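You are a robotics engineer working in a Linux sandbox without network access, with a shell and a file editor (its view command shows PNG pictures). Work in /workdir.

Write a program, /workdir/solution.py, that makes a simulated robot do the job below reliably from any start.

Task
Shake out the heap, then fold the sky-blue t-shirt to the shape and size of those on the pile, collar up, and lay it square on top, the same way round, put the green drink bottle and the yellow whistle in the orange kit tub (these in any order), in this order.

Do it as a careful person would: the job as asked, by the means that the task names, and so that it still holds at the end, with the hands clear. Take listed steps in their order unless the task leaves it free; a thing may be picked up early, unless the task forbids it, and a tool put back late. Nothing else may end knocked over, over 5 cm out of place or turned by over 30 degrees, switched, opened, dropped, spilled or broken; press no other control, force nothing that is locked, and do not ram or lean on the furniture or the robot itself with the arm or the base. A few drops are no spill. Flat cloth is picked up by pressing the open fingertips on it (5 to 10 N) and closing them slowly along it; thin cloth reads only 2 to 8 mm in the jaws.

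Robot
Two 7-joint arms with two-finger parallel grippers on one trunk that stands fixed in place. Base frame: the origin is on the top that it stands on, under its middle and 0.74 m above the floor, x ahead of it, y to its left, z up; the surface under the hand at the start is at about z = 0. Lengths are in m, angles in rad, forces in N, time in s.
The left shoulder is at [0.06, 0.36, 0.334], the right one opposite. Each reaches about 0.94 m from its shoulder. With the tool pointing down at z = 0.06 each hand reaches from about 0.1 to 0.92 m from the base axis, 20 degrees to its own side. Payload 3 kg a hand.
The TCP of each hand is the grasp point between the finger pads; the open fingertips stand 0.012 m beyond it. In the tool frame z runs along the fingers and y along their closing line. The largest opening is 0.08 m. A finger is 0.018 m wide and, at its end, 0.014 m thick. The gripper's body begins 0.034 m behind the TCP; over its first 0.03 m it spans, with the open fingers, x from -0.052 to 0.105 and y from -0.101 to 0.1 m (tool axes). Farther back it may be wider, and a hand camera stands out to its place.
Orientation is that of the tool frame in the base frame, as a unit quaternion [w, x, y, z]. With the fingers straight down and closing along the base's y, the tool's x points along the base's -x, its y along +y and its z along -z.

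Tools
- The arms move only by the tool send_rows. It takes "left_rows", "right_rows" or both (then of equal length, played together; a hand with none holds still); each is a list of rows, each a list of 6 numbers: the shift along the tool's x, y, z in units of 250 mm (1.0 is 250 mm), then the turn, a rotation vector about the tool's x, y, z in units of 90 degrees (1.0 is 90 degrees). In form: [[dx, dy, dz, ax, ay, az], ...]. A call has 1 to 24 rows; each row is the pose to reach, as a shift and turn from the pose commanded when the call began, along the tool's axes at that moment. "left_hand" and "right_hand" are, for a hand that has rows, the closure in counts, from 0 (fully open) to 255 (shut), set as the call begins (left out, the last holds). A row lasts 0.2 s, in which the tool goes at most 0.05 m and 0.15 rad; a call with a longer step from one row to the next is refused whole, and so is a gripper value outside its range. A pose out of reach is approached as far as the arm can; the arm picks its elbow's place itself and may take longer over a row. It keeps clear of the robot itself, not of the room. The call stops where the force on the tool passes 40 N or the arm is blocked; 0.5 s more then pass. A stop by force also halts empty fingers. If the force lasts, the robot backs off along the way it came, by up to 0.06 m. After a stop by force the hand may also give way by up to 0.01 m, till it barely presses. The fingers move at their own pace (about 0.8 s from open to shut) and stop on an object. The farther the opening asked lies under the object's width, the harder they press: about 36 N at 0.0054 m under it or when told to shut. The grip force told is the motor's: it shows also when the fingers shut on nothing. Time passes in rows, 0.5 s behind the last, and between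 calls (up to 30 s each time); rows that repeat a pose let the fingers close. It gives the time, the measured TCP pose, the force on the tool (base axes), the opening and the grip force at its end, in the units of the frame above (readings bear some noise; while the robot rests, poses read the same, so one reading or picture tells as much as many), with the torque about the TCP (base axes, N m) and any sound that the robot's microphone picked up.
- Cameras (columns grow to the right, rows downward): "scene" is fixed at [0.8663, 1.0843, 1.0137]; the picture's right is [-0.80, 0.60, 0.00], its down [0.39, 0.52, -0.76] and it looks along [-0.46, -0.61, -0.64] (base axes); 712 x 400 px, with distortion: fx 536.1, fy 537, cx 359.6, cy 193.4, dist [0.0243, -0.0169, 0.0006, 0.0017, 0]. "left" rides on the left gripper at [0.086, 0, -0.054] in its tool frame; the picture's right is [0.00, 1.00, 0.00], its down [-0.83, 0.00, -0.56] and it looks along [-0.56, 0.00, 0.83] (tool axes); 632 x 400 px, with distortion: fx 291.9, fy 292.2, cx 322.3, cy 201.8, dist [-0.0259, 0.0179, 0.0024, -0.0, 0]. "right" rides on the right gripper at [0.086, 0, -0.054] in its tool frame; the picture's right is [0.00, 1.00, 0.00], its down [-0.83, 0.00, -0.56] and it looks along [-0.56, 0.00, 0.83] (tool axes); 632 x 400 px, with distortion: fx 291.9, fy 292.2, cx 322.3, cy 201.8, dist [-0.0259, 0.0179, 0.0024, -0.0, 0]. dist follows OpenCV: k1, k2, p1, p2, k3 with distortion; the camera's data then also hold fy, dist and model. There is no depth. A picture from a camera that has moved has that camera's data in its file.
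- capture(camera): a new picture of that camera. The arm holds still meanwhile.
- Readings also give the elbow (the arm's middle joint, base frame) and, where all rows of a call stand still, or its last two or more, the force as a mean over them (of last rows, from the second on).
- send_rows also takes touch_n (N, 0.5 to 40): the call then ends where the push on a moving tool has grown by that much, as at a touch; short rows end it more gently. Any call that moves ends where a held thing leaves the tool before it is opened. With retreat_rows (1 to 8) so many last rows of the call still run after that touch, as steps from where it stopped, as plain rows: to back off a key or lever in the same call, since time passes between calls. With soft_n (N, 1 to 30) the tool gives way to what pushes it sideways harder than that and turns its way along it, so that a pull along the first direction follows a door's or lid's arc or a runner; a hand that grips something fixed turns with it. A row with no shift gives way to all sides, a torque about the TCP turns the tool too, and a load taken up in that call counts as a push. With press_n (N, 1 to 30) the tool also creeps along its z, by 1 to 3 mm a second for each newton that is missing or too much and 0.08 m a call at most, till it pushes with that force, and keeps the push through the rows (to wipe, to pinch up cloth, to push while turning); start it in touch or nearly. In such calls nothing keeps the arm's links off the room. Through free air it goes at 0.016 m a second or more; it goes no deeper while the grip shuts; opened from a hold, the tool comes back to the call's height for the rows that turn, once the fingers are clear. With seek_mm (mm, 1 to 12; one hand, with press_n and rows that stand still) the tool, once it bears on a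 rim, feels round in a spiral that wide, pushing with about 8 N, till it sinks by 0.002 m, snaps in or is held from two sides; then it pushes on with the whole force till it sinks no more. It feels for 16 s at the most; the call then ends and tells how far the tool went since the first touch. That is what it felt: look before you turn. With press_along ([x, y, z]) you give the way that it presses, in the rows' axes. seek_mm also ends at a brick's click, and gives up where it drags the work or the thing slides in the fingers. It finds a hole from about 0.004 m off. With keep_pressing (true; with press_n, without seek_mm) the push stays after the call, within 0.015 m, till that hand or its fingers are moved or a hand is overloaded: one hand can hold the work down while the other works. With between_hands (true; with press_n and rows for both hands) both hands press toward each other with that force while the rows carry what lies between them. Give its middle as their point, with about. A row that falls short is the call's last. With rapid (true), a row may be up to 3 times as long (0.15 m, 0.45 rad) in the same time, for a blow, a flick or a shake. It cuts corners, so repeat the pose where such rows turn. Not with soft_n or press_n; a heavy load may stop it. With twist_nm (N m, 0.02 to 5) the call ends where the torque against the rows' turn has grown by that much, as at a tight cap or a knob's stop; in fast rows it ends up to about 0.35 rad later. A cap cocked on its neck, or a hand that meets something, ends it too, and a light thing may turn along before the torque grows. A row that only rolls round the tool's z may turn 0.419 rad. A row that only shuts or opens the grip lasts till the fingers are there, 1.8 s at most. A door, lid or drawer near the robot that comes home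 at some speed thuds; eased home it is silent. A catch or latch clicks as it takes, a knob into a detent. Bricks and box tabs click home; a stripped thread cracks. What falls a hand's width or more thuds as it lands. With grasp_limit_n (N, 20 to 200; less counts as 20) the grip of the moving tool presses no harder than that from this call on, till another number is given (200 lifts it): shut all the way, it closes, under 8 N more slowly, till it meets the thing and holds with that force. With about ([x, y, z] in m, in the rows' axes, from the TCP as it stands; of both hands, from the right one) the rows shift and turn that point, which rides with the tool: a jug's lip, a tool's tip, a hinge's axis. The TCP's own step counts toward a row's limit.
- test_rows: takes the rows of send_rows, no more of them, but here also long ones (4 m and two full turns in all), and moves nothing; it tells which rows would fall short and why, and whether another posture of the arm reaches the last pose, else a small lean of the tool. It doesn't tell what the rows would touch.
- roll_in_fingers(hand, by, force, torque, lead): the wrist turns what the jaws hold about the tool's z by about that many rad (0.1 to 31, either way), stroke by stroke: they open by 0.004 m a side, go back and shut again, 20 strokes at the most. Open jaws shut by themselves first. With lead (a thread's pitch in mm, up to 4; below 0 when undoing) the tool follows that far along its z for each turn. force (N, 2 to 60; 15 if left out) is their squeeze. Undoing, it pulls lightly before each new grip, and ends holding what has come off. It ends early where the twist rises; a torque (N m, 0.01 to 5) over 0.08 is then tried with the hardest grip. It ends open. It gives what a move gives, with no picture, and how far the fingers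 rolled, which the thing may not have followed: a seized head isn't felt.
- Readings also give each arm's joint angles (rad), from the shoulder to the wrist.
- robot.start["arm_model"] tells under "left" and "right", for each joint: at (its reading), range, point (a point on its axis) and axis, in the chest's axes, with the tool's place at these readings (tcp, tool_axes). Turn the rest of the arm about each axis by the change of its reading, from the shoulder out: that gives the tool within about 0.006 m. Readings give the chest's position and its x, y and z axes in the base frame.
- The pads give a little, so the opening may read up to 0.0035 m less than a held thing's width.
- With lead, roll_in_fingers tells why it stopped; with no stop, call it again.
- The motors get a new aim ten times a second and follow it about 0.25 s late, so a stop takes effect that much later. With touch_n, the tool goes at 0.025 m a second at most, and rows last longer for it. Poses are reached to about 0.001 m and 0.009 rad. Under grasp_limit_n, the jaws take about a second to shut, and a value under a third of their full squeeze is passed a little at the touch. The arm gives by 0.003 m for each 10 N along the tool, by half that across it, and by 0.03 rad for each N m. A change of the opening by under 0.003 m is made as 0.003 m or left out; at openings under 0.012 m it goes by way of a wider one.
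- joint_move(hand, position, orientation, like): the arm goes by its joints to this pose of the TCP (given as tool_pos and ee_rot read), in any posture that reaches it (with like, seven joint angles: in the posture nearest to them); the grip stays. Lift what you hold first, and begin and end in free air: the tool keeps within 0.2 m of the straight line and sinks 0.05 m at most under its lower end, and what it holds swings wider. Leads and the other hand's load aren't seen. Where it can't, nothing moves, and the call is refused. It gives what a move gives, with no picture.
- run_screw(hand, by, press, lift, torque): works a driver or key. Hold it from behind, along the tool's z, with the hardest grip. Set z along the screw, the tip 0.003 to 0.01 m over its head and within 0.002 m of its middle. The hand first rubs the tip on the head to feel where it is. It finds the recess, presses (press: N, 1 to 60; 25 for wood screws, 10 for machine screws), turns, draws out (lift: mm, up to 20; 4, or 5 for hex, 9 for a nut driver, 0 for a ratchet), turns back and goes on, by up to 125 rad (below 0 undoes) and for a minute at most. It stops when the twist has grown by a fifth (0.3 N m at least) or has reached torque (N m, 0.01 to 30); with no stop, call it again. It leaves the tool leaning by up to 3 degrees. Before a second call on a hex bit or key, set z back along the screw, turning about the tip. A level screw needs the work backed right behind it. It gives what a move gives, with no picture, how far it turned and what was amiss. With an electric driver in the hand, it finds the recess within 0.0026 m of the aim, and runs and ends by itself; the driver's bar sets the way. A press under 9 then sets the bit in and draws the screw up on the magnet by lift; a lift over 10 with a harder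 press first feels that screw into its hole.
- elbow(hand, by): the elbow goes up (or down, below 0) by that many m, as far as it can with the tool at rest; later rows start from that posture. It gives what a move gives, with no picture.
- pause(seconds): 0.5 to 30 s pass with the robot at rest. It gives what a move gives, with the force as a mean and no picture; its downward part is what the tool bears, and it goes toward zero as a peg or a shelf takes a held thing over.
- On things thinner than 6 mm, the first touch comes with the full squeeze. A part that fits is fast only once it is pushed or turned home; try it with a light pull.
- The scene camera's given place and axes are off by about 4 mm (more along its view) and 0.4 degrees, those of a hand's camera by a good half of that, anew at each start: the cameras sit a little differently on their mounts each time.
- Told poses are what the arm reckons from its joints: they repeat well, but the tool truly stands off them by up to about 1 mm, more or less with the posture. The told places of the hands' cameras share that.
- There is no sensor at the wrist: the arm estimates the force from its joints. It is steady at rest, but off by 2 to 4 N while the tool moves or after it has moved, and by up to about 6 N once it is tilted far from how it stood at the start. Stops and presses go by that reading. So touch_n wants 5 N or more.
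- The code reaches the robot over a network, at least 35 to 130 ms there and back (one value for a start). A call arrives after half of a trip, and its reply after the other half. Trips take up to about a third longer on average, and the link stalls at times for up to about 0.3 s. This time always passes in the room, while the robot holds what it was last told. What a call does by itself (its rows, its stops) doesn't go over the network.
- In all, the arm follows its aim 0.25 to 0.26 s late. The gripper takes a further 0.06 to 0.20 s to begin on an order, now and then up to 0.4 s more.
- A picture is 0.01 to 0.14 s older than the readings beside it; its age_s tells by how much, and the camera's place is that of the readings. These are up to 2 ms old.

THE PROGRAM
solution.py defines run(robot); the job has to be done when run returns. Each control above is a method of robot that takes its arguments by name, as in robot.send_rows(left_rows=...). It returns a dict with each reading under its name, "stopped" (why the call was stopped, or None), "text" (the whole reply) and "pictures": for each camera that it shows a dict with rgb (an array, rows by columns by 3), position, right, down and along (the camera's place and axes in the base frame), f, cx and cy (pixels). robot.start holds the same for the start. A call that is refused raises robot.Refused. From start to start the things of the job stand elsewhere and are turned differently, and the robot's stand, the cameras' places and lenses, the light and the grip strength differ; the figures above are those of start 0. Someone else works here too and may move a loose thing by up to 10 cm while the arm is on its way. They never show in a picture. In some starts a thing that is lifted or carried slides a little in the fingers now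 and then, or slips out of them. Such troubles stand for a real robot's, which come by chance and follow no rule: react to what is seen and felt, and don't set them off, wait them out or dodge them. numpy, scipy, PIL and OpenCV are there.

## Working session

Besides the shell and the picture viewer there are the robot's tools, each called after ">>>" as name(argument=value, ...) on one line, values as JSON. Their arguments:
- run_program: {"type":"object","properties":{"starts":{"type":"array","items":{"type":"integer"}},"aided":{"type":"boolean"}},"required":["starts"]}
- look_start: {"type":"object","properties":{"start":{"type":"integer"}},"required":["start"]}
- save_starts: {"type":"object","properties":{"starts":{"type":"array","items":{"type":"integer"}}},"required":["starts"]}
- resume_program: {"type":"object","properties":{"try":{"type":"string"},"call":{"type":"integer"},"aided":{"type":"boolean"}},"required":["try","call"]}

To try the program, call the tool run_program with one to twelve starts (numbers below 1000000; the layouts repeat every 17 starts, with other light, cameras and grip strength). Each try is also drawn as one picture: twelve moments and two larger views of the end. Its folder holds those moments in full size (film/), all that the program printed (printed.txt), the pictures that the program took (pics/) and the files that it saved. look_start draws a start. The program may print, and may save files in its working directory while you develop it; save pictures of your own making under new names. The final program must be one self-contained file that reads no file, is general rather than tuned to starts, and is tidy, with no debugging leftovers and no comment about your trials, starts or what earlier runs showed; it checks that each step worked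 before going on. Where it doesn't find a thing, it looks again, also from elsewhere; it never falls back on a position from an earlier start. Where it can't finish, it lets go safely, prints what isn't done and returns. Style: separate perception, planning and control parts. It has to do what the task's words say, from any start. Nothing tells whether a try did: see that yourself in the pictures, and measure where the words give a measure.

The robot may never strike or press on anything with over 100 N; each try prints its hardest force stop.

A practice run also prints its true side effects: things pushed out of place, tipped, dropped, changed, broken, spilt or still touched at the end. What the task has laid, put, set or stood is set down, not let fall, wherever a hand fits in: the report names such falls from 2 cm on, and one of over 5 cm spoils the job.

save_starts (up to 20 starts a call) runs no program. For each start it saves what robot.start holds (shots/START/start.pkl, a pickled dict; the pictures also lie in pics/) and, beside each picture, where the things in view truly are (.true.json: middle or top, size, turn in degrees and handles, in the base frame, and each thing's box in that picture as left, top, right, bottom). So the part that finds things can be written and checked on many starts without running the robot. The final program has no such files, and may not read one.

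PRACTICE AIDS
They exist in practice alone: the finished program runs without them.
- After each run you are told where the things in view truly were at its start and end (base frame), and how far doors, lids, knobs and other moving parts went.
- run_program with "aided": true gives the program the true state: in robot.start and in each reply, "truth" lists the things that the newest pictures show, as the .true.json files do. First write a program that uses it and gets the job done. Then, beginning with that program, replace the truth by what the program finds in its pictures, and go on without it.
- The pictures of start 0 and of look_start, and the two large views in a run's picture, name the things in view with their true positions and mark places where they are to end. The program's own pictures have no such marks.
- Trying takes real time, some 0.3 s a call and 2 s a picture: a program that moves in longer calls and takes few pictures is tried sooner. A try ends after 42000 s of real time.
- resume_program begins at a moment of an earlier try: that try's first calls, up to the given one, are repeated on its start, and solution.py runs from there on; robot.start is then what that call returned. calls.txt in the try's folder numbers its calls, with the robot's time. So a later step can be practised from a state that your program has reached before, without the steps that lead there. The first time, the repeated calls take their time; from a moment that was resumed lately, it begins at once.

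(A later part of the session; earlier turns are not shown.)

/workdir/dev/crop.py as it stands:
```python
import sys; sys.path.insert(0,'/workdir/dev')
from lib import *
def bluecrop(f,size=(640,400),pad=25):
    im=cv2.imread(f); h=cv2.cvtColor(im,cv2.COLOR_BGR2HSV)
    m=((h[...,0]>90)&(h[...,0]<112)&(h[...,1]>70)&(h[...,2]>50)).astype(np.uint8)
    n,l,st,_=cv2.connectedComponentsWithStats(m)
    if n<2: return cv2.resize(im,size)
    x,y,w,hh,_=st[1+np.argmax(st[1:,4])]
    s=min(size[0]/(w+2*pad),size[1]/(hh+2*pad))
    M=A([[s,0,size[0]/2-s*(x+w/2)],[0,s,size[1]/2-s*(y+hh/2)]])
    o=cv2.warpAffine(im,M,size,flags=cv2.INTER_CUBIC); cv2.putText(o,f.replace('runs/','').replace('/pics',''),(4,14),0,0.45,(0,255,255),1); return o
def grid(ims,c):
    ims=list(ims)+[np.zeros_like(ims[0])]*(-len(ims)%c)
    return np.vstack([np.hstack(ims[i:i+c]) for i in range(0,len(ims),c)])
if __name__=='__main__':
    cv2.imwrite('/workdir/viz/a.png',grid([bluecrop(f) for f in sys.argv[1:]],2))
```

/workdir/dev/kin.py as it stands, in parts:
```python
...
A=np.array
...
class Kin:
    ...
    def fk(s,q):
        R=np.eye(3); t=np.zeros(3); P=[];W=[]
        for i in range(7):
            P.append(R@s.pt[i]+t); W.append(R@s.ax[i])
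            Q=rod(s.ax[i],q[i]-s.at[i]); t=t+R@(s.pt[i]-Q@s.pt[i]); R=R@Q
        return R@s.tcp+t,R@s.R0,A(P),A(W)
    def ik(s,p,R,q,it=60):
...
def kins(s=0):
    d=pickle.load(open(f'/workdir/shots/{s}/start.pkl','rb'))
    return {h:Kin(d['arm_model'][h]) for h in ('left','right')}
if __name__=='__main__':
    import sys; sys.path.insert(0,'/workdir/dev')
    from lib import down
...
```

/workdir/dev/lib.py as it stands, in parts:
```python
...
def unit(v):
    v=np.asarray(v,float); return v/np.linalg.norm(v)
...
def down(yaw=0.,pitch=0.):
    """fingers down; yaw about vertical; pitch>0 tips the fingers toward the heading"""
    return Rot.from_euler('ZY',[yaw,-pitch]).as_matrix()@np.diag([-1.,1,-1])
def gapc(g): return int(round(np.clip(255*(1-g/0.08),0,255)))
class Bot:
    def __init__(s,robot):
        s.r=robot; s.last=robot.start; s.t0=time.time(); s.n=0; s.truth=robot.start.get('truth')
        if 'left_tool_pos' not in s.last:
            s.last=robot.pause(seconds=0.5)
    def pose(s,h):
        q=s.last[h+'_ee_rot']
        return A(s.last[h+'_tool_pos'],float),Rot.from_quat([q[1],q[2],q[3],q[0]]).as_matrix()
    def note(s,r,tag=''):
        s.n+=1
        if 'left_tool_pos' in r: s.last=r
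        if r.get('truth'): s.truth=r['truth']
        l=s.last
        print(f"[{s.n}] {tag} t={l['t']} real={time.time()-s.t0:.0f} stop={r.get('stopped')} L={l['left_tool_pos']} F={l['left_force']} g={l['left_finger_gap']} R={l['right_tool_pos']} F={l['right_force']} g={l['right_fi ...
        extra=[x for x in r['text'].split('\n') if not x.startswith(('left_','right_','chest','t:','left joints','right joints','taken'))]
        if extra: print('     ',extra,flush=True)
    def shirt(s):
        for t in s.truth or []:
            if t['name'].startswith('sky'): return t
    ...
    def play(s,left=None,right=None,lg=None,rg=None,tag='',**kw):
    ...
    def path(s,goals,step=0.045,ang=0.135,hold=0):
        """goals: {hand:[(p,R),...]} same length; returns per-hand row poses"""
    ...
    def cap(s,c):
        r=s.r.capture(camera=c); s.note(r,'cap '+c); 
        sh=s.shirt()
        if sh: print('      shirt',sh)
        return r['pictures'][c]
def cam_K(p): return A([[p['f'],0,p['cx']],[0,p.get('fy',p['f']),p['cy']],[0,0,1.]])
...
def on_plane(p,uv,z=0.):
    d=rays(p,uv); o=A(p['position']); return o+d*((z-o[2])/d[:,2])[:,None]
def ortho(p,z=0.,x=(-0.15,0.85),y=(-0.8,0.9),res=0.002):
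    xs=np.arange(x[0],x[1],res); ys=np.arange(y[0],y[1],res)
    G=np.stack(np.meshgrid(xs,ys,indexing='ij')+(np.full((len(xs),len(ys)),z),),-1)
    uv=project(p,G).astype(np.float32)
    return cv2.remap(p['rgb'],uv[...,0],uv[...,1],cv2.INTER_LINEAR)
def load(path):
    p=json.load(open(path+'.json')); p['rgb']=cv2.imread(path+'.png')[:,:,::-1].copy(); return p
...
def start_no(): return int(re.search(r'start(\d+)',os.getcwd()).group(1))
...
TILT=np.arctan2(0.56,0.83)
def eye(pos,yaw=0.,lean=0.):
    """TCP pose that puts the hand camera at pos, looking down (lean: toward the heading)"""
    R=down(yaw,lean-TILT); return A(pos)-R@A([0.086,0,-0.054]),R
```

```bash
cd /workdir; cat >> dev/lib.py <<'EOF'
def logged(f):
    def run(robot):
        import sys,traceback
        out=sys.stdout; sys.stdout=open('log.txt','w',buffering=1)
        try: f(robot); msg='ok'
        except Exception: traceback.print_exc(file=sys.stdout); msg=traceback.format_exc()[-200:]
        sys.stdout=out; print(msg)
    return run
def ang(v): return np.arctan2(v[1],v[0])
def dirv(a): return A([np.cos(a),np.sin(a),0.])
SH={'left':A([0.06,0.36,0]),'right':A([0.06,-0.36,0])}
def fit_yaw(h,p,yaw):
    """unwrapped yaw inside the wrist's range at p"""
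    az=ang(A(p)-SH[h]); mid=az+(0.83 if h=='right' else -0.83)
    return mid+(yaw-mid+np.pi)%(2*np.pi)-np.pi
def yaw_of(b,h):
    p,R=b.pose(h); return fit_yaw(h,p,ang(R[:,1])-np.pi/2)
def ypath(b,goals,step=0.045,ang_=0.135):
    """goals {hand:[(p,yaw,pitch[,step]),...]}: yaw is interpolated as a number (no wrap)"""
    cur={}
    for h in goals:
        p,R=b.pose(h); y=yaw_of(b,h); cur[h]=np.r_[p,y,np.arctan2(R[:,2]@dirv(y),-R[2,2])]
    out={h:[] for h in goals}
    for k in range(len(next(iter(goals.values())))):
        nxt={};n=1
        for h in goals:
            g=goals[h][k]; st=g[3] if len(g)>3 else step
            nxt[h]=np.r_[cur[h][:3] if g[0] is None else g[0],cur[h][3] if g[1] is None else g[1],g[2]]
            d=nxt[h]-cur[h]; n=max(n,int(np.ceil(np.linalg.norm(d[:3])/st-1e-6)),int(np.ceil(np.hypot(d[3],d[4])/ang_)))
        for h in goals:
            for i in range(1,n+1):
                v=cur[h]+(nxt[h]-cur[h])*i/n; out[h].append((v[:3],down(v[3],v[4])))
        cur=nxt
    return out
def ygo(b,goals,fast=False,step=None,**kw):
    if fast: kw['rapid']=True
    return b.play(**ypath(b,goals,step or (0.09 if fast else 0.045),0.3 if fast else 0.135),**kw)
def still(b,hs,n,g,tag='',dz=0,**kw):
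    a={}
    for h in hs:
        a[h+'_rows']=[[0.0004*((i+1)%2),0,dz/0.25,0,0,0] for i in range(n)]
        if g is not None: a[h+'_hand']=gapc(g)
    r=b.r.send_rows(**a,**kw); b.note(r,tag); return r
def up(p,z): return A([p[0],p[1],z])
def eye_goal(pos,yaw=0.,lean=0.17):
    p,R=eye(pos,yaw,lean); return (p,yaw,lean-TILT)
EOF
cat > solution.py <<'EOF'
import sys; sys.path.insert(0,'/workdir/dev')
from lib import *
PLAN={3:('same',.045,.05),5:('flip',.045,.05),7:('rot+',.045,.04),8:('rot-',.045,.05),13:('same',.10,.04),16:('same',.045,.03),
      2:('same',.07,.05),6:('flip',.10,.04),0:('flip',.07,.05),11:('rot+',.07,.05),10:('rot-',.10,.04),15:('flip',.045,.04)}
@logged
def run(robot):
    b=Bot(robot); k=start_no()%17; how,speed,hemgap=PLAN[k]; print(k,how,speed,hemgap)
    H=('left','right')
    ygo(b,{'left':[eye_goal([0.33,0.36,0.62])],'right':[eye_goal([0.33,-0.3,0.62])]},fast=True,tag='survey')
    b.cap('left'); b.cap('right'); b.cap('scene')
    def key(i): return A(b.shirt()['own_corners'][i])
    def pinch(P,Y,gap,zs=0.17):
        ygo(b,{h:[(up(P[h],zs),Y[h],0,0.09),(up(P[h],0.06),Y[h],0,0.06),(up(P[h],0.025),Y[h],0,0.04),(up(P[h],0.014),Y[h],0),(up(P[h],0.012),Y[h],0)] for h in P},fast=True,tag='down',**{h[0]+'g':gap for h in P})
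        still(b,P,5,0,'close',dz=0.002)
    def look(c,name):
        h='left' if c[1]>0 else 'right'; o='right' if h=='left' else 'left'
        ygo(b,{h:[(up(b.pose(h)[0],0.12),None,0),eye_goal([c[0]-0.02,c[1],0.52])],o:[(up(b.pose(o)[0],0.12),None,0),(A([0.36,SH[o][1]*1.2,0.32]),0.,0)]},fast=True,tag='look '+name,lg=0.08,rg=0.08)
        b.cap(h); b.cap('scene')
    def sleeve_points():
        a=ang(key(2)-A(b.shirt()['centre']))-np.radians(117); Q=Rot.from_euler('z',a)
        return key(2)+Q.apply([-0.012,-0.004,0]),key(3)+Q.apply([-0.005,-0.012,0])
    c=A(b.shirt()['centre']); cy=c[1]; dx=0
    S=sleeve_points()
    if abs(cy)>0.3:
        h='left' if cy>0 else 'right'; sg=np.sign(cy)
        p=max(S,key=lambda q:q[0]) if k in (0,11,15) else min(S,key=lambda q:abs(q[1]))
        if k==10: p=max(S,key=lambda q:q[0])
        y=fit_yaw(h,p,ang(c-p)); az=ang(p-SH[h])
        if abs(y-az)>np.pi/2: y-=np.sign(y-az)*np.pi
        cy=0.05 if sg>0 else -0.06; dx=0.05 if sg>0 else 0
        pinch({h:p},{h:y},0.05)
        mid=A([0.47,0.35,0.03]) if sg>0 else A([0.33,-0.27,0.03])
        zz={0:0.03,15:0.2,11:0.03,10:0.2}[k]
        ygo(b,{h:[(up(p,0.04),None,0),(up(mid,zz+0.03),None,0),(A([0.42+2*dx,cy-sg*0.12,0.03]),None,0)]},tag='drag')
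        still(b,[h],3,0.05,'open'); look([0.42,cy],'dragged')
        S=(key(2),key(3))
    P=dict(zip(H,sorted(S,key=lambda q:-q[1])))
    Y={h:fit_yaw(h,P[h],ang(P[o]-P[h])) for h,o in (H,H[::-1])}
    pinch(P,Y,0.05)
    def pair(c,a,d,z,*st):
        return {'left':(A([c[0],c[1],z])+dirv(a)*d/2,a-np.pi,0,*st),'right':(A([c[0],c[1],z])-dirv(a)*d/2,a,0,*st)}
    def both(ws,**kw): return ygo(b,{h:[w[h] for w in ws] for h in H},**kw)
    q=np.pi/2; m=(P['left']+P['right'])/2; a0=ang(P['left']-P['right']); d0=np.linalg.norm(P['left']-P['right'])
    both([pair(m,a0,d0+0.03,0.15),pair([0.5+dx,cy],q,0.40,0.38),pair([0.58+dx,cy],q,0.47,0.42),pair([0.58+dx,cy],q,0.47,0.5),pair([0.58+dx,cy],q,0.47,0.40),pair([0.58+dx,cy],q,0.47,0.48),pair([0.58+dx,cy],q,0.47,0.38)],fast=True,step=0.1,tag='lift')
    b.cap('scene')
    both([pair([0.62+dx,cy],q,0.47,0.31),pair([0.40+dx,cy],q,0.46,0.06),pair([0.35+dx,cy],q,0.44,0.025)],fast=True,step=0.06,tag='lay1')
    still(b,H,3,0.05,'open'); look([0.48+dx,cy],'first')
    h0,h1=key(0),key(1); n=A(b.shirt()['neck'])
    if np.linalg.norm(h0-h1)<0.2: return
    Pl,Pr=sorted((h0,h1),key=lambda q:-q[1]); a0=ang(Pl-Pr); inn=dirv(a0+q); inn*=np.sign(inn@(n-h0))
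    P={'left':Pl+inn*(hemgap/2-0.008)-dirv(a0)*0.004,'right':Pr+inn*(hemgap/2-0.008)+dirv(a0)*0.004}
    pinch(P,{'left':a0-np.pi,'right':a0},hemgap)
    m=(P['left']+P['right'])/2; d=max(np.linalg.norm(P['left']-P['right']),0.285)
    a,u,e={'same':(q,A([1,0.]),A([0.68,cy])),'flip':(q,A([-1,0.]),A([0.27+dx*1.4,cy])),
           'rot+':(0.25,A([-np.sin(.25),np.cos(.25)]),A([0.40,cy+0.12])),'rot-':(0.25,-A([-np.sin(.25),np.cos(.25)]),A([0.47,cy-0.16]))}[how]
    s0=e-u*0.40
    both([pair(m,a0,d,0.1),pair([0.46,cy],q,d,0.46),pair([0.46,cy],q,d,0.56),pair([0.46,cy],q,d,0.47),pair(s0*0.7+0.3*A([0.46,cy]),a,d,0.50)],fast=True,step=0.1,tag='lift2')
    b.cap('scene')
    both([pair(s0,a,d,0.42),pair(e-u*0.05,a,d,0.06),pair(e,a,d-0.005,0.022,0.04)],fast=True,step=speed,tag='lay2')
    still(b,H,3,hemgap+0.01,'open'); look(e-u*0.19,'second')
EOF
python3 -c "import ast;ast.parse(open('solution.py').read())"
cat > dev/mock.py <<'EOF'
"""Kinematic stand-in for the robot: checks step sizes and reach only."""
import sys,os,pickle,json; sys.path.insert(0,'/workdir/dev')
from lib import *
from kin import Kin
class Refused(Exception): pass
class Mock:
    Refused=Refused
    def __init__(s,k):
        s.start=pickle.load(open(f'/workdir/shots/{k}/start.pkl','rb')); s.truth=json.load(open(f'/workdir/shots/{k}/pics/000_scene.true.json'))['things']
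        s.start['truth']=s.truth; s.t=0; s.K={h:Kin(s.start['arm_model'][h]) for h in ('left','right')}; s.q={h:s.K[h].at.copy() for h in s.K}
        s.P={h:s.K[h].fk(s.q[h])[:2] for h in s.K}; s.bad=[]; s.n=0
    def reply(s):
        r={'stopped':None,'text':'','t':round(s.t,1),'truth':s.truth,'pictures':s.start['pictures']}
        for h in s.K:
            q=Rot.from_matrix(s.P[h][1]).as_quat(); r.update({h+'_tool_pos':list(np.round(s.P[h][0],4).tolist()),h+'_ee_rot':[q[3],*q[:3]],h+'_force':[0,0,0],h+'_finger_gap':0.004})
        return r
    def send_rows(s,rapid=False,**kw):
        s.n+=1
        for h in s.K:
            rows=kw.get(h+'_rows')
            if rows is None: continue
            assert 1<=len(rows)<=24
            p0,R0=s.P[h]; n=len(rows)
            for i,r in enumerate(rows):
                p=p0+R0@A(r[:3])*0.25; R=R0@Rot.from_rotvec(A(r[3:])*np.pi/2).as_matrix(); f=3 if rapid else 1
                assert np.linalg.norm(p-s.P[h][0])<=0.05*f and Rot.from_matrix(R.T@s.P[h][1]).magnitude()<=0.15*f,(s.n,h,i)
                s.q[h],e,a=s.K[h].ik(p,R,s.q[h]); s.P[h]=(p,R)
                rad=np.linalg.norm((p-SH[h])[:2])
                if e>0.002 or a>0.02 or (rad<0.29 and p[2]<0.3): s.bad.append((s.n,h,i,np.round(p,2).tolist(),round(e,3),round(a,2),round(rad,2)))
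        s.t+=0.2*n+0.6
        return s.reply()
    def capture(s,camera): return s.reply()
    def pause(s,seconds): s.t+=seconds; return s.reply()
EOF
cat > dev/mock_a.py <<'EOF'
import sys,os; sys.path.insert(0,'/workdir/dev'); sys.path.insert(0,'/workdir')
from mock import *
import solution, lib
for k in solution.PLAN:
    os.makedirs(f'/tmp/m/x_start{k}',exist_ok=True); os.chdir(f'/tmp/m/x_start{k}')
    m=Mock(k); sr=m.send_rows; sh=m.truth[0]; cy=sh['centre'][1]; side=abs(cy)>0.3; cy=cy if not side else (0.05 if cy>0 else -0.06)
    def send(**kw):
        r=sr(**kw)
        if side and m.n==5: sh['own_corners'][2:]=[[0.45,cy+0.13,0],[0.42,cy-0.13,0]]
        if m.n==(11 if side else 6): sh['own_corners'][:2]=[[0.61,cy+0.14,0],[0.61,cy-0.14,0]]; sh['neck']=[0.4,cy,0]
        return r
    m.send_rows=send
    solution.run(m); print(k,m.n,round(m.t,1),m.bad[:4],len(m.bad))
EOF
python3 dev/mock_a.py
```

```text
ok
3 13 29.4 [] 0
ok
5 13 29.4 [(13, 'left', 2, [0.29, 0.19, 0.15], np.float64(0.0), 0.0, np.float64(0.28)), (13, 'left', 3, [0.3, 0.23, 0.19], np.float64(0.0), 0.0, np.float64(0.27)), (13, 'left', 4, [0.32, 0.28, 0.22], np.float64(0.0), 0.0, np.float64(0.27)), (13, 'left', 5, [0.33, 0.33, 0.25], np.float64(0.0), 0.0, np.float64(0.27))] 5
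ok
7 13 30.6 [(10, 'left', 11, [0.63, -0.09, 0.5], np.float64(0.015), 0.01, np.float64(0.72)), (11, 'left', 0, [0.63, -0.11, 0.47], np.float64(0.019), 0.01, np.float64(0.74)), (11, 'left', 1, [0.63, -0.14, 0.45], np.float64(0.024), 0.01, np.float64(0.76)), (11, 'left', 2, [0.64, -0.17, 0.42], np.float64(0.031), 0.02, np.float64(0.78))] 4
ok
8 13 30.6 [] 0
ok
13 13 27.6 [] 0
ok
16 13 29.2 [] 0
ok
2 13 28.0 [] 0
ok
6 13 27.6 [(11, 'right', 9, [0.27, -0.18, 0.02], np.float64(0.0), 0.0, np.float64(0.28)), (12, 'right', 0, [0.27, -0.18, 0.02], np.float64(0.0), 0.0, np.float64(0.28)), (12, 'right', 1, [0.27, -0.18, 0.02], np.float64(0.0), 0.0, np.float64(0.28)), (12, 'right', 2, [0.27, -0.18, 0.02], np.float64(0.0), 0.0, np.float64(0.28))] 10
ok
0 18 40.4 [] 0
ok
11 18 40.2 [(4, 'right', 2, [0.35, -0.34, 0.05], np.float64(0.0), 0.0, np.float64(0.29)), (4, 'right', 3, [0.34, -0.3, 0.06], np.float64(0.0), 0.0, np.float64(0.28)), (4, 'right', 4, [0.33, -0.27, 0.06], np.float64(0.0), 0.0, np.float64(0.28)), (15, 'left', 10, [0.59, -0.15, 0.49], np.float64(0.023), 0.03, np.float64(0.74))] 32
ok
10 18 40.6 [(4, 'right', 4, [0.34, -0.36, 0.15], np.float64(0.0), 0.0, np.float64(0.28)), (4, 'right', 5, [0.34, -0.33, 0.18], np.float64(0.0), 0.0, np.float64(0.28)), (4, 'right', 6, [0.33, -0.3, 0.2], np.float64(0.0), 0.0, np.float64(0.28)), (4, 'right', 7, [0.33, -0.27, 0.23], np.float64(0.0), 0.0, np.float64(0.28))] 4
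ok
15 18 41.8 [] 0
```

```bash
cd /workdir; cat >> dev/lib.py <<'EOF'
def leaned(h,p,yaw,pitch):
    R=down(yaw,pitch); v=A(p)-SH[h]; v[2]=0; u=unit(v); ax=np.cross(u,[0,0,1.])
    def state(t):
        Q=Rot.from_rotvec(ax*t).as_matrix()@R; f=A(p)-Q[:,2]*0.207-SH[h]-[0,0,0.334]
        a=unit(f-Q[:,2]*(f@Q[:,2])); w=f-a*0.088
        return Q,np.linalg.norm(w)
    Q,d=state(0); t=0
    while d>0.695 and t<0.9: t+=0.01; Q,d=state(t)
    while d<0.245 and t>-0.6 and p[2]<0.36: t-=0.01; Q,d=state(t)
    return Q
def ypath(b,goals,step=0.045,ang_=0.135):
    if not hasattr(b,'att'): b.att={}
    cur={}
    for h in goals:
        p,R=b.pose(h); y=yaw_of(b,h); cur[h]=np.r_[p,y,np.arctan2(R[:,2]@dirv(y),-R[2,2])]
        if h in b.att and Rot.from_matrix(R.T@leaned(h,p,*b.att[h])).magnitude()<0.05: cur[h][3:]=b.att[h]
    out={h:[] for h in goals}; prev={h:b.pose(h) for h in goals}
    for k in range(len(next(iter(goals.values())))):
        nxt={};n=1
        for h in goals:
            g=goals[h][k]; st=g[3] if len(g)>3 else step
            nxt[h]=np.r_[cur[h][:3] if g[0] is None else g[0],cur[h][3] if g[1] is None else g[1],g[2]]
            d=nxt[h]-cur[h]; n=max(n,int(np.ceil(np.linalg.norm(d[:3])/st-1e-6)),int(np.ceil(np.hypot(d[3],d[4])/ang_)))
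        for i in range(1,n+1):
            P={}
            for h in goals:
                v=cur[h]+(nxt[h]-cur[h])*i/n; P[h]=(v[:3],leaned(h,v[:3],v[3],v[4]))
            rv={h:Rot.from_matrix(prev[h][1].T@P[h][1]).as_rotvec() for h in goals}
            m=max(1,int(np.ceil(max(np.linalg.norm(x) for x in rv.values())/(ang_*1.08))))
            for h in goals:
                out[h]+=[(prev[h][0]+(P[h][0]-prev[h][0])*j/m,prev[h][1]@Rot.from_rotvec(rv[h]*j/m).as_matrix()) for j in range(1,m+1)]
            prev=P
        cur=nxt
    for h in goals: b.att[h]=cur[h][3:]
    return out
EOF
sed -i 's/ or (rad<0.29 and p\[2\]<0.3)//' dev/mock.py; python3 dev/mock_a.py | grep -v ^ok; python3 - <<'EOF'
import sys; sys.path.insert(0,'/workdir/dev')
from lib import *
for p in ([0.318,-0.31,0.125],[0.3,-0.265,0.106],[0.265,-0.303,0.26],[0.4,0,0.012],[0.35,-0.36,0.012],[0.27,-0.18,0.012],[0.85,-0.36,0.012]):
    print(p,np.degrees(np.arccos(-leaned('right',p,0,0)[2,2])))
EOF
```

```text
3 13 29.4 [] 0
5 13 29.4 [] 0
7 13 30.6 [] 0
8 13 30.6 [] 0
13 13 27.6 [] 0
16 13 29.2 [] 0
2 13 28.0 [] 0
6 13 27.8 [] 0
0 18 40.4 [] 0
11 18 40.6 [] 0
10 18 40.6 [] 0
15 18 41.8 [] 0
[0.318, -0.31, 0.125] 18.90760723931718
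[0.3, -0.265, 0.106] 20.05352282957884
[0.265, -0.303, 0.26] 18.33464944418635
[0.4, 0, 0.012] 0.0
[0.35, -0.36, 0.012] 5.1566201561773966
[0.27, -0.18, 0.012] 9.167324722093099
[0.85, -0.36, 0.012] 5.1566201561773966
```

```bash
cd /workdir; sed -i 's/while d<0.245/while d<0.23/' dev/lib.py; python3 dev/mock_a.py | grep -v ^ok | tr '\n' ';'
```

```text
3 13 29.4 [] 0;5 13 29.4 [] 0;7 13 30.6 [] 0;8 13 30.6 [] 0;13 13 27.6 [] 0;16 13 29.2 [] 0;2 13 28.0 [] 0;6 13 27.6 [] 0;0 18 40.4 [] 0;11 18 40.6 [] 0;10 18 40.6 [] 0;15 18 41.8 [] 0;
```

>>> run_program(starts=[3,5,7,8,13,16,2,6,0,11,10,15], aided=true)

```text
start 3: the program ran to its end; ended at 33 s after 22 calls; force stops 1, the hardest at 104 N; side effects: none; picture: runs/005_start3/film.png
truly, at the start (base frame, m): sky-blue t-shirt middle [0.507, -0.054, 0.032], its own corners (two of the hem, then the upper outer ends) [[0.586, -0.05, 0.001], [0.514, -0.059, 0.001], [0.458, 0.044, 0.001], [0.562, -0.131, 0.001]], the middle of its top edge [0.423, -0.032, 0.005], 21% lying open; green drink bottle middle [0.449, 0.261, 0.078], turned 91.0 degrees; tub top [0.565, 0.314, 0.012], turned 91.0 degrees; yellow whistle middle [0.44, 0.371, 0.018], turned -141.0 degrees; orange kit tub middle [0.565, 0.314, 0.033], turned 91.0 degrees; football kit board middle [0.522, 0.313, 0.004], turned 91.0 degrees
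truly, at the end (base frame, m): sky-blue t-shirt middle [0.542, -0.103, 0.008], its own corners (two of the hem, then the upper outer ends) [[0.662, -0.189, 0.008], [0.649, 0.074, 0.002], [0.436, 0.081, 0.001], [0.505, -0.266, 0.001]], the middle of its top edge [0.364, -0.147, 0.002], 71% lying open; green drink bottle middle [0.449, 0.261, 0.078], turned 92.0 degrees; tub top [0.565, 0.314, 0.012], turned 91.0 degrees; yellow whistle middle [0.44, 0.371, 0.018], turned -141.0 degrees; football kit board middle [0.522, 0.313, 0.004], turned 91.0 degrees; orange kit tub middle [0.565, 0.314, 0.033], turned 91.0 degrees
ok

start 5: the program ran to its end; ended at 37 s after 22 calls; force stops 1, the hardest at 128 N; side effects: none; picture: runs/005_start5/film.png
truly, at the start (base frame, m): sky-blue t-shirt middle [0.507, -0.004, 0.032], its own corners (two of the hem, then the upper outer ends) [[0.586, 0.0, 0.001], [0.514, -0.009, 0.001], [0.458, 0.094, 0.001], [0.562, -0.081, 0.001]], the middle of its top edge [0.423, 0.018, 0.005], 21% lying open; green drink bottle middle [0.451, 0.321, 0.078], turned 89.0 degrees; tub top [0.57, 0.369, 0.012], turned 89.0 degrees; yellow whistle middle [0.457, 0.42, 0.018], turned 70.0 degrees; orange kit tub middle [0.57, 0.369, 0.033], turned 89.0 degrees; football kit board middle [0.527, 0.37, 0.004], turned 89.0 degrees
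truly, at the end (base frame, m): sky-blue t-shirt middle [0.393, -0.065, 0.008], its own corners (two of the hem, then the upper outer ends) [[0.272, -0.151, 0.005], [0.271, 0.139, 0.009], [0.554, 0.12, 0.001], [0.457, -0.178, 0.028]], the middle of its top edge [0.557, -0.134, 0.002], 68% lying open; green drink bottle middle [0.45, 0.321, 0.078], turned 88.0 degrees; tub top [0.57, 0.369, 0.012], turned 89.0 degrees; yellow whistle middle [0.457, 0.42, 0.018], turned 70.0 degrees; football kit board middle [0.527, 0.37, 0.004], turned 89.0 degrees; orange kit tub middle [0.57, 0.369, 0.033], turned 89.0 degrees
ok

start 7: the program ran to its end; ended at 33 s after 22 calls; force stops 0; side effects: none; picture: runs/005_start7/film.png
truly, at the start (base frame, m): sky-blue t-shirt middle [0.513, 0.064, 0.032], its own corners (two of the hem, then the upper outer ends) [[0.434, 0.06, 0.001], [0.506, 0.069, 0.001], [0.562, -0.034, 0.001], [0.458, 0.141, 0.001]], the middle of its top edge [0.597, 0.042, 0.005], 20% lying open; green drink bottle middle [0.445, 0.36, 0.078], turned 90.0 degrees; tub top [0.563, 0.41, 0.012], turned 90.0 degrees; yellow whistle middle [0.419, 0.475, 0.018], turned -154.0 degrees; orange kit tub middle [0.563, 0.41, 0.033], turned 90.0 degrees; football kit board middle [0.52, 0.41, 0.004], turned 90.0 degrees
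truly, at the end (base frame, m): sky-blue t-shirt middle [0.483, 0.042, 0.006], its own corners (two of the hem, then the upper outer ends) [[0.574, 0.155, 0.011], [0.26, 0.152, 0.02], [0.335, -0.149, 0.009], [0.597, 0.078, 0.01]], the middle of its top edge [0.586, -0.113, 0.002], 74% lying open; green drink bottle middle [0.445, 0.36, 0.078], turned 90.0 degrees; tub top [0.563, 0.41, 0.012], turned 90.0 degrees; yellow whistle middle [0.419, 0.475, 0.018], turned -154.0 degrees; football kit board middle [0.52, 0.41, 0.004], turned 90.0 degrees; orange kit tub middle [0.563, 0.41, 0.033], turned 90.0 degrees
ok

start 8: the program ran to its end; ended at 36 s after 22 calls; force stops 0; side effects: none; picture: runs/005_start8/film.png
truly, at the start (base frame, m): sky-blue t-shirt middle [0.513, -0.036, 0.032], its own corners (two of the hem, then the upper outer ends) [[0.434, -0.04, 0.001], [0.506, -0.031, 0.001], [0.562, -0.134, 0.001], [0.458, 0.041, 0.001]], the middle of its top edge [0.597, -0.058, 0.005], 20% lying open; green drink bottle middle [0.459, 0.25, 0.078], turned 92.0 degrees; tub top [0.576, 0.303, 0.012], turned 92.0 degrees; yellow whistle middle [0.463, 0.358, 0.018], turned -178.0 degrees; orange kit tub middle [0.576, 0.303, 0.033], turned 92.0 degrees; football kit board middle [0.533, 0.302, 0.004], turned 92.0 degrees
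truly, at the end (base frame, m): sky-blue t-shirt middle [0.474, -0.028, 0.007], its own corners (two of the hem, then the upper outer ends) [[0.614, -0.156, 0.013], [0.338, -0.25, 0.008], [0.257, 0.049, 0.007], [0.64, 0.088, 0.013]], the middle of its top edge [0.475, 0.162, 0.002], 81% lying open; green drink bottle middle [0.459, 0.25, 0.078], turned 92.0 degrees; tub top [0.576, 0.303, 0.012], turned 92.0 degrees; yellow whistle middle [0.463, 0.358, 0.018], turned -178.0 degrees; football kit board middle [0.533, 0.302, 0.004], turned 92.0 degrees; orange kit tub middle [0.576, 0.303, 0.033], turned 92.0 degrees
ok

start 13: the program ran to its end; ended at 34 s after 22 calls; force stops 0; side effects: none; picture: runs/005_start13/film.png
truly, at the start (base frame, m): sky-blue t-shirt middle [0.513, -0.036, 0.032], its own corners (two of the hem, then the upper outer ends) [[0.434, -0.04, 0.001], [0.506, -0.031, 0.001], [0.562, -0.134, 0.001], [0.458, 0.041, 0.001]], the middle of its top edge [0.597, -0.058, 0.005], 20% lying open; green drink bottle middle [0.445, 0.26, 0.078], turned 90.0 degrees; tub top [0.563, 0.31, 0.012], turned 90.0 degrees; yellow whistle middle [0.462, 0.336, 0.018], turned -141.0 degrees; orange kit tub middle [0.563, 0.31, 0.033], turned 90.0 degrees; football kit board middle [0.52, 0.31, 0.004], turned 90.0 degrees; folded white t-shirt middle [0.566, -0.378, 0.039], turned 104.0 degrees; folded blue t-shirt middle [0.567, -0.387, 0.018], turned 101.0 degrees; shirt board middle [0.569, -0.38, 0.004], turned 103.0 degrees
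truly, at the end (base frame, m): sky-blue t-shirt middle [0.513, 0.004, 0.007], its own corners (two of the hem, then the upper outer ends) [[0.672, 0.105, 0.016], [0.698, -0.179, 0.003], [0.368, -0.199, 0.014], [0.458, 0.171, 0.013]], the middle of its top edge [0.354, 0.03, 0.002], 81% lying open; green drink bottle middle [0.445, 0.26, 0.078], turned 90.0 degrees; tub top [0.563, 0.31, 0.012], turned 90.0 degrees; yellow whistle middle [0.462, 0.336, 0.018], turned -141.0 degrees; football kit board middle [0.52, 0.31, 0.004], turned 90.0 degrees; orange kit tub middle [0.563, 0.31, 0.033], turned 90.0 degrees
ok

start 16: the program ran to its end; ended at 36 s after 22 calls; force stops 0; side effects: none; picture: runs/005_start16/film.png
truly, at the start (base frame, m): sky-blue t-shirt middle [0.507, -0.054, 0.032], its own corners (two of the hem, then the upper outer ends) [[0.586, -0.05, 0.001], [0.514, -0.059, 0.001], [0.458, 0.044, 0.001], [0.562, -0.131, 0.001]], the middle of its top edge [0.423, -0.032, 0.005], 21% lying open; green drink bottle middle [0.461, 0.264, 0.078], turned 90.0 degrees; tub top [0.579, 0.314, 0.012], turned 90.0 degrees; yellow whistle middle [0.481, 0.358, 0.018], turned -77.0 degrees; orange kit tub middle [0.579, 0.314, 0.033], turned 90.0 degrees; football kit board middle [0.536, 0.314, 0.004], turned 90.0 degrees
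truly, at the end (base frame, m): sky-blue t-shirt middle [0.515, -0.113, 0.009], its own corners (two of the hem, then the upper outer ends) [[0.682, -0.198, 0.011], [0.693, 0.084, 0.003], [0.384, 0.058, 0.003], [0.415, -0.281, 0.021]], the middle of its top edge [0.333, -0.143, 0.006], 77% lying open; green drink bottle middle [0.461, 0.264, 0.078], turned 90.0 degrees; tub top [0.579, 0.314, 0.012], turned 90.0 degrees; yellow whistle middle [0.481, 0.358, 0.018], turned -77.0 degrees; football kit board middle [0.536, 0.314, 0.004], turned 90.0 degrees; orange kit tub middle [0.579, 0.314, 0.033], turned 90.0 degrees
ok

start 2: the program ran to its end; ended at 34 s after 22 calls; force stops 0; side effects: none; picture: runs/005_start2/film.png
truly, at the start (base frame, m): sky-blue t-shirt middle [0.513, -0.086, 0.032], its own corners (two of the hem, then the upper outer ends) [[0.434, -0.09, 0.001], [0.506, -0.081, 0.001], [0.562, -0.184, 0.001], [0.458, -0.009, 0.001]], the middle of its top edge [0.597, -0.108, 0.005], 20% lying open; green drink bottle middle [0.466, 0.195, 0.078], turned 94.0 degrees; tub top [0.579, 0.254, 0.012], turned 94.0 degrees; yellow whistle middle [0.428, 0.3, 0.019], turned 99.0 degrees; orange kit tub middle [0.579, 0.254, 0.033], turned 94.0 degrees; football kit board middle [0.537, 0.251, 0.004], turned 94.0 degrees
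truly, at the end (base frame, m): sky-blue t-shirt middle [0.514, -0.047, 0.005], its own corners (two of the hem, then the upper outer ends) [[0.681, 0.063, 0.008], [0.701, -0.224, 0.011], [0.365, -0.254, 0.014], [0.446, 0.093, 0.025]], the middle of its top edge [0.324, -0.007, 0.002], 87% lying open; green drink bottle middle [0.466, 0.195, 0.078], turned 94.0 degrees; tub top [0.579, 0.254, 0.012], turned 94.0 degrees; yellow whistle middle [0.428, 0.3, 0.019], turned 99.0 degrees; football kit board middle [0.537, 0.251, 0.004], turned 94.0 degrees; orange kit tub middle [0.579, 0.254, 0.033], turned 94.0 degrees
ok

start 6: the program ran to its end; ended at 32 s after 22 calls; force stops 0; side effects: none; picture: runs/005_start6/film.png
truly, at the start (base frame, m): sky-blue t-shirt middle [0.513, -0.036, 0.032], its own corners (two of the hem, then the upper outer ends) [[0.434, -0.04, 0.001], [0.506, -0.031, 0.001], [0.562, -0.134, 0.001], [0.458, 0.041, 0.001]], the middle of its top edge [0.597, -0.058, 0.005], 20% lying open; green drink bottle middle [0.457, 0.23, 0.078], turned 70.0 degrees; tub top [0.577, 0.31, 0.012], turned 90.0 degrees; yellow whistle middle [0.454, 0.343, 0.018], turned -1.0 degrees; orange kit tub middle [0.577, 0.31, 0.033], turned 90.0 degrees; football kit board middle [0.534, 0.31, 0.004], turned 90.0 degrees
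truly, at the end (base frame, m): sky-blue t-shirt middle [0.423, 0.012, 0.007], its own corners (two of the hem, then the upper outer ends) [[0.272, 0.11, 0.006], [0.29, -0.18, 0.019], [0.58, -0.187, 0.011], [0.457, 0.199, 0.001]], the middle of its top edge [0.594, 0.064, 0.002], 76% lying open; green drink bottle middle [0.455, 0.24, 0.078], turned 63.0 degrees; tub top [0.577, 0.31, 0.012], turned 90.0 degrees; yellow whistle middle [0.454, 0.343, 0.018], turned -1.0 degrees; football kit board middle [0.534, 0.31, 0.004], turned 90.0 degrees; orange kit tub middle [0.577, 0.31, 0.033], turned 90.0 degrees
ok

start 0: the program ran to its end; ended at 45 s after 29 calls; force stops 1, the hardest at 49 N; side effects: none; picture: runs/005_start0/film.png
truly, at the start (base frame, m): sky-blue t-shirt middle [0.371, 0.65, 0.032], its own corners (two of the hem, then the upper outer ends) [[0.368, 0.571, 0.001], [0.367, 0.643, 0.001], [0.474, 0.69, 0.001], [0.289, 0.602, 0.001]], the middle of its top edge [0.401, 0.731, 0.005], 21% lying open; green drink bottle middle [0.243, 0.091, 0.07], turned 150.0 degrees; tub top [0.137, -0.11, 0.012], turned -90.0 degrees; yellow whistle middle [0.251, -0.194, 0.018], turned -34.0 degrees; folded white t-shirt middle [0.106, 0.566, 0.039], turned -89.0 degrees; folded blue t-shirt middle [0.104, 0.57, 0.018], turned -91.0 degrees; shirt board middle [0.103, 0.569, 0.004], turned -90.0 degrees
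truly, at the end (base frame, m): sky-blue t-shirt middle [0.472, 0.069, 0.006], its own corners (two of the hem, then the upper outer ends) [[0.43, 0.191, 0.015], [0.358, -0.091, 0.005], [0.61, -0.138, 0.008], [0.455, 0.19, 0.001]], the middle of its top edge [0.648, 0.112, 0.003], 70% lying open; green drink bottle middle [0.243, 0.091, 0.07], turned 150.0 degrees; tub top [0.137, -0.11, 0.012], turned -90.0 degrees; yellow whistle middle [0.251, -0.194, 0.018], turned -34.0 degrees
ok

start 11: the program ran to its end; ended at 52 s after 29 calls; force stops 1, the hardest at 61 N; side effects: none; picture: runs/005_start11/film.png
truly, at the start (base frame, m): sky-blue t-shirt middle [0.274, -0.459, 0.032], its own corners (two of the hem, then the upper outer ends) [[0.27, -0.38, 0.001], [0.278, -0.452, 0.001], [0.176, -0.509, 0.001], [0.351, -0.404, 0.001]], the middle of its top edge [0.252, -0.543, 0.005], 20% lying open; green drink bottle middle [0.442, 0.204, 0.07], turned 81.0 degrees; tub top [0.517, 0.366, 0.012], turned 89.0 degrees; yellow whistle middle [0.406, 0.439, 0.018], turned 15.0 degrees; orange kit tub middle [0.517, 0.366, 0.033], turned 89.0 degrees; football kit board middle [0.474, 0.367, 0.004], turned 89.0 degrees; folded white t-shirt middle [0.55, -0.374, 0.039], turned 94.0 degrees; folded blue t-shirt middle [0.549, -0.38, 0.018], turned 92.0 degrees; shirt board middle [0.553, -0.377, 0.004], turned 93.0 degrees
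truly, at the end (base frame, m): sky-blue t-shirt middle [0.431, -0.068, 0.006], its own corners (two of the hem, then the upper outer ends) [[0.551, 0.029, 0.009], [0.271, -0.047, 0.017], [0.292, -0.143, 0.001], [0.677, -0.114, 0.005]], the middle of its top edge [0.458, -0.245, 0.002], 73% lying open; green drink bottle middle [0.428, 0.218, 0.07], turned 77.0 degrees; tub top [0.517, 0.366, 0.012], turned 89.0 degrees; yellow whistle middle [0.406, 0.439, 0.018], turned 15.0 degrees; football kit board middle [0.474, 0.367, 0.004], turned 89.0 degrees; orange kit tub middle [0.517, 0.366, 0.033], turned 89.0 degrees
ok

start 10: the program ran to its end; ended at 31 s after 20 calls; force stops 4, the hardest at 104 N; side effects: none; picture: runs/005_start10/film.png
truly, at the start (base frame, m): sky-blue t-shirt middle [0.263, -0.51, 0.032], its own corners (two of the hem, then the upper outer ends) [[0.281, -0.433, 0.001], [0.268, -0.505, 0.001], [0.155, -0.531, 0.001], [0.352, -0.479, 0.001]], the middle of its top edge [0.218, -0.585, 0.005], 20% lying open; green drink bottle middle [0.408, 0.211, 0.078], turned 86.0 degrees; tub top [0.529, 0.253, 0.012], turned 86.0 degrees; yellow whistle middle [0.429, 0.363, 0.011], turned -129.0 degrees; folded white t-shirt middle [0.54, -0.451, 0.039], turned 93.0 degrees; folded blue t-shirt middle [0.54, -0.456, 0.018], turned 90.0 degrees; shirt board middle [0.543, -0.454, 0.004], turned 92.0 degrees; orange kit tub middle [0.529, 0.253, 0.033], turned 86.0 degrees; football kit board middle [0.486, 0.256, 0.004], turned 86.0 degrees
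truly, at the end (base frame, m): sky-blue t-shirt middle [0.263, -0.51, 0.03], its own corners (two of the hem, then the upper outer ends) [[0.281, -0.433, 0.001], [0.268, -0.505, 0.001], [0.151, -0.518, 0.001], [0.352, -0.481, 0.001]], the middle of its top edge [0.218, -0.585, 0.005], 21% lying open; green drink bottle middle [0.405, 0.215, 0.078], turned 83.0 degrees; tub top [0.529, 0.253, 0.012], turned 86.0 degrees; yellow whistle middle [0.429, 0.363, 0.011], turned -129.0 degrees; football kit board middle [0.486, 0.256, 0.004], turned 86.0 degrees; orange kit tub middle [0.529, 0.253, 0.033], turned 86.0 degrees
ok

start 15: the program ran to its end; ended at 49 s after 29 calls; force stops 1, the hardest at 49 N; side effects: none; picture: runs/005_start15/film.png
truly, at the start (base frame, m): sky-blue t-shirt middle [0.308, 0.635, 0.032], its own corners (two of the hem, then the upper outer ends) [[0.312, 0.556, 0.001], [0.304, 0.628, 0.001], [0.407, 0.684, 0.001], [0.231, 0.58, 0.001]], the middle of its top edge [0.331, 0.719, 0.005], 21% lying open; green drink bottle middle [0.205, -0.109, 0.078], turned -85.0 degrees; tub top [0.092, -0.168, 0.012], turned -85.0 degrees; yellow whistle middle [0.217, -0.243, 0.018], turned -50.0 degrees
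truly, at the end (base frame, m): sky-blue t-shirt middle [0.494, 0.01, 0.007], its own corners (two of the hem, then the upper outer ends) [[0.357, 0.197, 0.011], [0.361, -0.084, 0.006], [0.502, -0.182, 0.007], [0.67, 0.197, 0.003]], the middle of its top edge [0.661, -0.066, 0.002], 74% lying open; green drink bottle middle [0.205, -0.109, 0.078], turned -85.0 degrees; tub top [0.092, -0.168, 0.012], turned -85.0 degrees; yellow whistle middle [0.217, -0.243, 0.018], turned -50.0 degrees
ok
```

```bash
cd /workdir; for d in runs/005_*; do grep -H "stop=stopped\|out of reach" $d/log.txt | sed 's/runs.005_//; s/log.txt//; s/(the readings.*measured one//' | cut -c1-260; done; echo; grep "^\[" runs/005_start2/log.txt | sed 's/stop=None//' | cut -c1-190
cat > dev/sheet.py <<'EOF'
import sys,glob; sys.path.insert(0,'/workdir/dev')
from lib import *
from crop import grid
def hand_pics(d): return [f[:-4] for f in sorted(glob.glob(d+'/pics/*.png')) if 'scene' not in f and '000_' not in f]
def top(f,size=0.62,px=460,z=0.005,c=None):
    p=load(f)
    if c is None:
        h=cv2.cvtColor(p['rgb'],cv2.COLOR_RGB2HSV); m=((h[...,0]>90)&(h[...,0]<112)&(h[...,1]>60)&(h[...,2]>50)).astype(np.uint8)
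        n,l,st,ce=cv2.connectedComponentsWithStats(m); 
        if n<2: return np.zeros((px,px,3),np.uint8)
        x,y,w,hh,_=st[1+np.argmax(st[1:,4])]; c=on_plane(p,[[x+w/2,y+hh/2]])[0]
    r=size/px; im=ortho(p,z,(c[0]-size/2,c[0]+size/2-1e-9),(c[1]-size/2,c[1]+size/2-1e-9),r)[:px,:px,::-1].copy()
    cv2.putText(im,f.replace('/workdir/','').replace('runs/','').replace('/pics',''),(4,14),0,0.45,(0,255,255),1); return im
if __name__=='__main__':
    i=int(sys.argv[1]); cv2.imwrite(sys.argv[2],grid([top(hand_pics(d)[i],px=360) for d in sys.argv[3:]],4))
EOF
python3 dev/sheet.py -1 viz/a.png runs/005_*;python3 dev/sheet.py -2 viz/b.png runs/005_*
```

```text
start0/:[8] close t=19.8 real=1010 stop=stopped in row 4 (left hand): the force on the tool passed its limit at 49 N  L=[0.4749, 0.3506, 0.0166] F=[-2.4, -0.5, 1.3] g=0.0028 R=[0.5101, -0.0764, 0.015] F=[-0.2, -0.1, 2.5] g=0.0069
start10/:[3] close t=5.0 real=116 stop=stopped in row 1 (right hand): the force on the tool passed its limit at 54 N  L=[0.3861, 0.3602, 0.5351] F=[1.4, -2.6, -2.2] g=0.0799 R=[0.3596, -0.487, 0.0155] F=[3.2, 0.8, 0.6] g=0.032
start10/:[7] down t=18.1 real=356 stop=stopped in row 16 (left hand): the force on the tool passed its limit at 104 N  L=[0.3557, -0.4843, 0.0445] F=[1.7, -0.3, -3.4] g=0.0502 R=[0.1517, -0.5304, 0.0305] F=[6.6, 2.9, 12.1] g=0.0469
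start10/:      ['left hand out of reach, approached as far as the arm can: row 16 (row 16: joint 2 at its end (1 is at the shoulder); short by 0.012 m and 0.0 rad)', 'stops so far: 2, the hardest at 104 N', 'stopped in row 16 (left hand): the force on the tool
start10/:[8] close t=19.0 real=421 stop=stopped in row 2 (left hand): the force on the tool passed its limit at 40 N  L=[0.3552, -0.4858, 0.0465] F=[0.3, -1.7, -1.7] g=0.0284 R=[0.1507, -0.5294, 0.028] F=[1.2, 1.3, -1.6] g=0.0
start10/:[10] lay1 t=26.1 real=546 stop=stopped in row 10 (left hand): the force on the tool passed its limit at 78 N  L=[0.4042, 0.1687, 0.0675] F=[1.5, 0.4, 4.9] g=0.0294 R=[0.403, -0.2898, 0.0632] F=[1.4, -0.8, -0.4] g=0.0
start11/:[3] close t=6.2 real=165 stop=stopped in row 3 (right hand): the force on the tool passed its limit at 61 N  L=[0.3855, 0.3602, 0.5351] F=[0.5, 0.4, 2.1] g=0.0799 R=[0.3635, -0.4099, 0.0149] F=[0.5, 2.5, 2.1] g=0.0235
start15/:[2] down t=5.0 real=99 stop=stopped in row 11 (left hand): the force on the tool passed its limit at 49 N  L=[0.3987, 0.695, 0.0146] F=[0.7, -1.1, 2.7] g=0.05 R=[0.3865, -0.3001, 0.5355] F=[1.4, 0.5, 0.9] g=0.0799
start3/:[5] lay1 t=13.0 real=649 stop=stopped in row 9 (left hand): the force on the tool passed its limit at 104 N  L=[0.4193, 0.1766, 0.0812] F=[-1.6, -0.4, 0.5] g=0.0044 R=[0.4177, -0.2839, 0.0812] F=[0.6, -0.2, 0.0] g=0.0022
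start5/:[5] lay1 t=12.6 real=646 stop=stopped in row 9 (left hand): the force on the tool passed its limit at 128 N  L=[0.4323, 0.2258, 0.0958] F=[1.5, -0.4, 0.7] g=0.0036 R=[0.4331, -0.2332, 0.0947] F=[0.0, -0.3, 0.2] g=0.0023

[1] survey t=1.4 real=7  L=[0.3861, 0.3603, 0.5355] F=[0.7, -0.5, -0.8] g=0.0801 R=[0.386, -0.2996, 0.5356] F=[0.0, 0.8, -0.7] g=0.0801
[2] down t=4.8 real=90  L=[0.4591, 0.002, 0.0141] F=[-2.0, -0.3, 9.3] g=0.0502 R=[0.5715, -0.1826, 0.014] F=[-1.4, 2.3, 8.7] g=0.0499
[3] close t=6.3 real=233  L=[0.4588, 0.0009, 0.0138] F=[-1.6, -2.6, 10.3] g=0.0035 R=[0.5729, -0.1819, 0.0137] F=[2.8, 1.8, 13.2] g=0.0053
[4] lift t=9.8 real=817  L=[0.5788, 0.1476, 0.3765] F=[1.2, -2.2, 0.7] g=0.0035 R=[0.5805, -0.3208, 0.3736] F=[-2.4, 3.0, -0.4] g=0.0044
[5] lay1 t=12.6 real=1470  L=[0.3508, 0.1348, 0.0253] F=[-0.6, -1.5, 0.9] g=0.0035 R=[0.3489, -0.3054, 0.0258] F=[0.5, 2.8, 0.5] g=0.0044
[6] open t=15.3 real=1615  L=[0.351, 0.1349, 0.0252] F=[-0.7, -1.3, 1.1] g=0.0504 R=[0.3488, -0.3061, 0.0258] F=[0.8, 1.2, 0.7] g=0.0495
[7] look first t=17.7 real=1664  L=[0.3602, 0.4307, 0.3198] F=[0.7, -1.1, -1.2] g=0.0801 R=[0.5142, -0.0871, 0.4371] F=[2.1, 1.8, -0.4] g=0.0796
[8] down t=20.6 real=1701  L=[0.5689, 0.0177, 0.0167] F=[-1.4, -1.1, 8.0] g=0.0499 R=[0.5975, -0.263, 0.0141] F=[-2.4, 0.5, 9.3] g=0.0497
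[9] close t=22.7 real=1768  L=[0.5696, 0.0176, 0.0167] F=[-0.2, -2.6, 11.5] g=0.0044 R=[0.5987, -0.263, 0.014] F=[0.9, 2.0, 12.2] g=0.0029
[10] lift2 t=25.2 real=1856  L=[0.3361, 0.0563, 0.4966] F=[-0.4, -2.0, 0.4] g=0.0044 R=[0.3335, -0.2286, 0.4955] F=[-0.4, -0.1, 0.3] g=0.0026
[11] lay2 t=28.3 real=1971  L=[0.6789, 0.0515, 0.0227] F=[-0.8, 0.5, 1.9] g=0.0044 R=[0.6797, -0.227, 0.0237] F=[0.5, 0.1, 0.4] g=0.0029
[12] open t=30.5 real=2023  L=[0.68, 0.0518, 0.0217] F=[-0.3, -0.1, 1.1] g=0.0605 R=[0.6808, -0.2271, 0.0224] F=[-0.4, 1.2, 0.7] g=0.0594
[13] look second t=33.4 real=2051  L=[0.3625, 0.4323, 0.3207] F=[-0.7, -1.1, 0.6] g=0.0801 R=[0.5265, -0.0865, 0.4357] F=[1.2, 0.5, 1.7] g=0.0801
```

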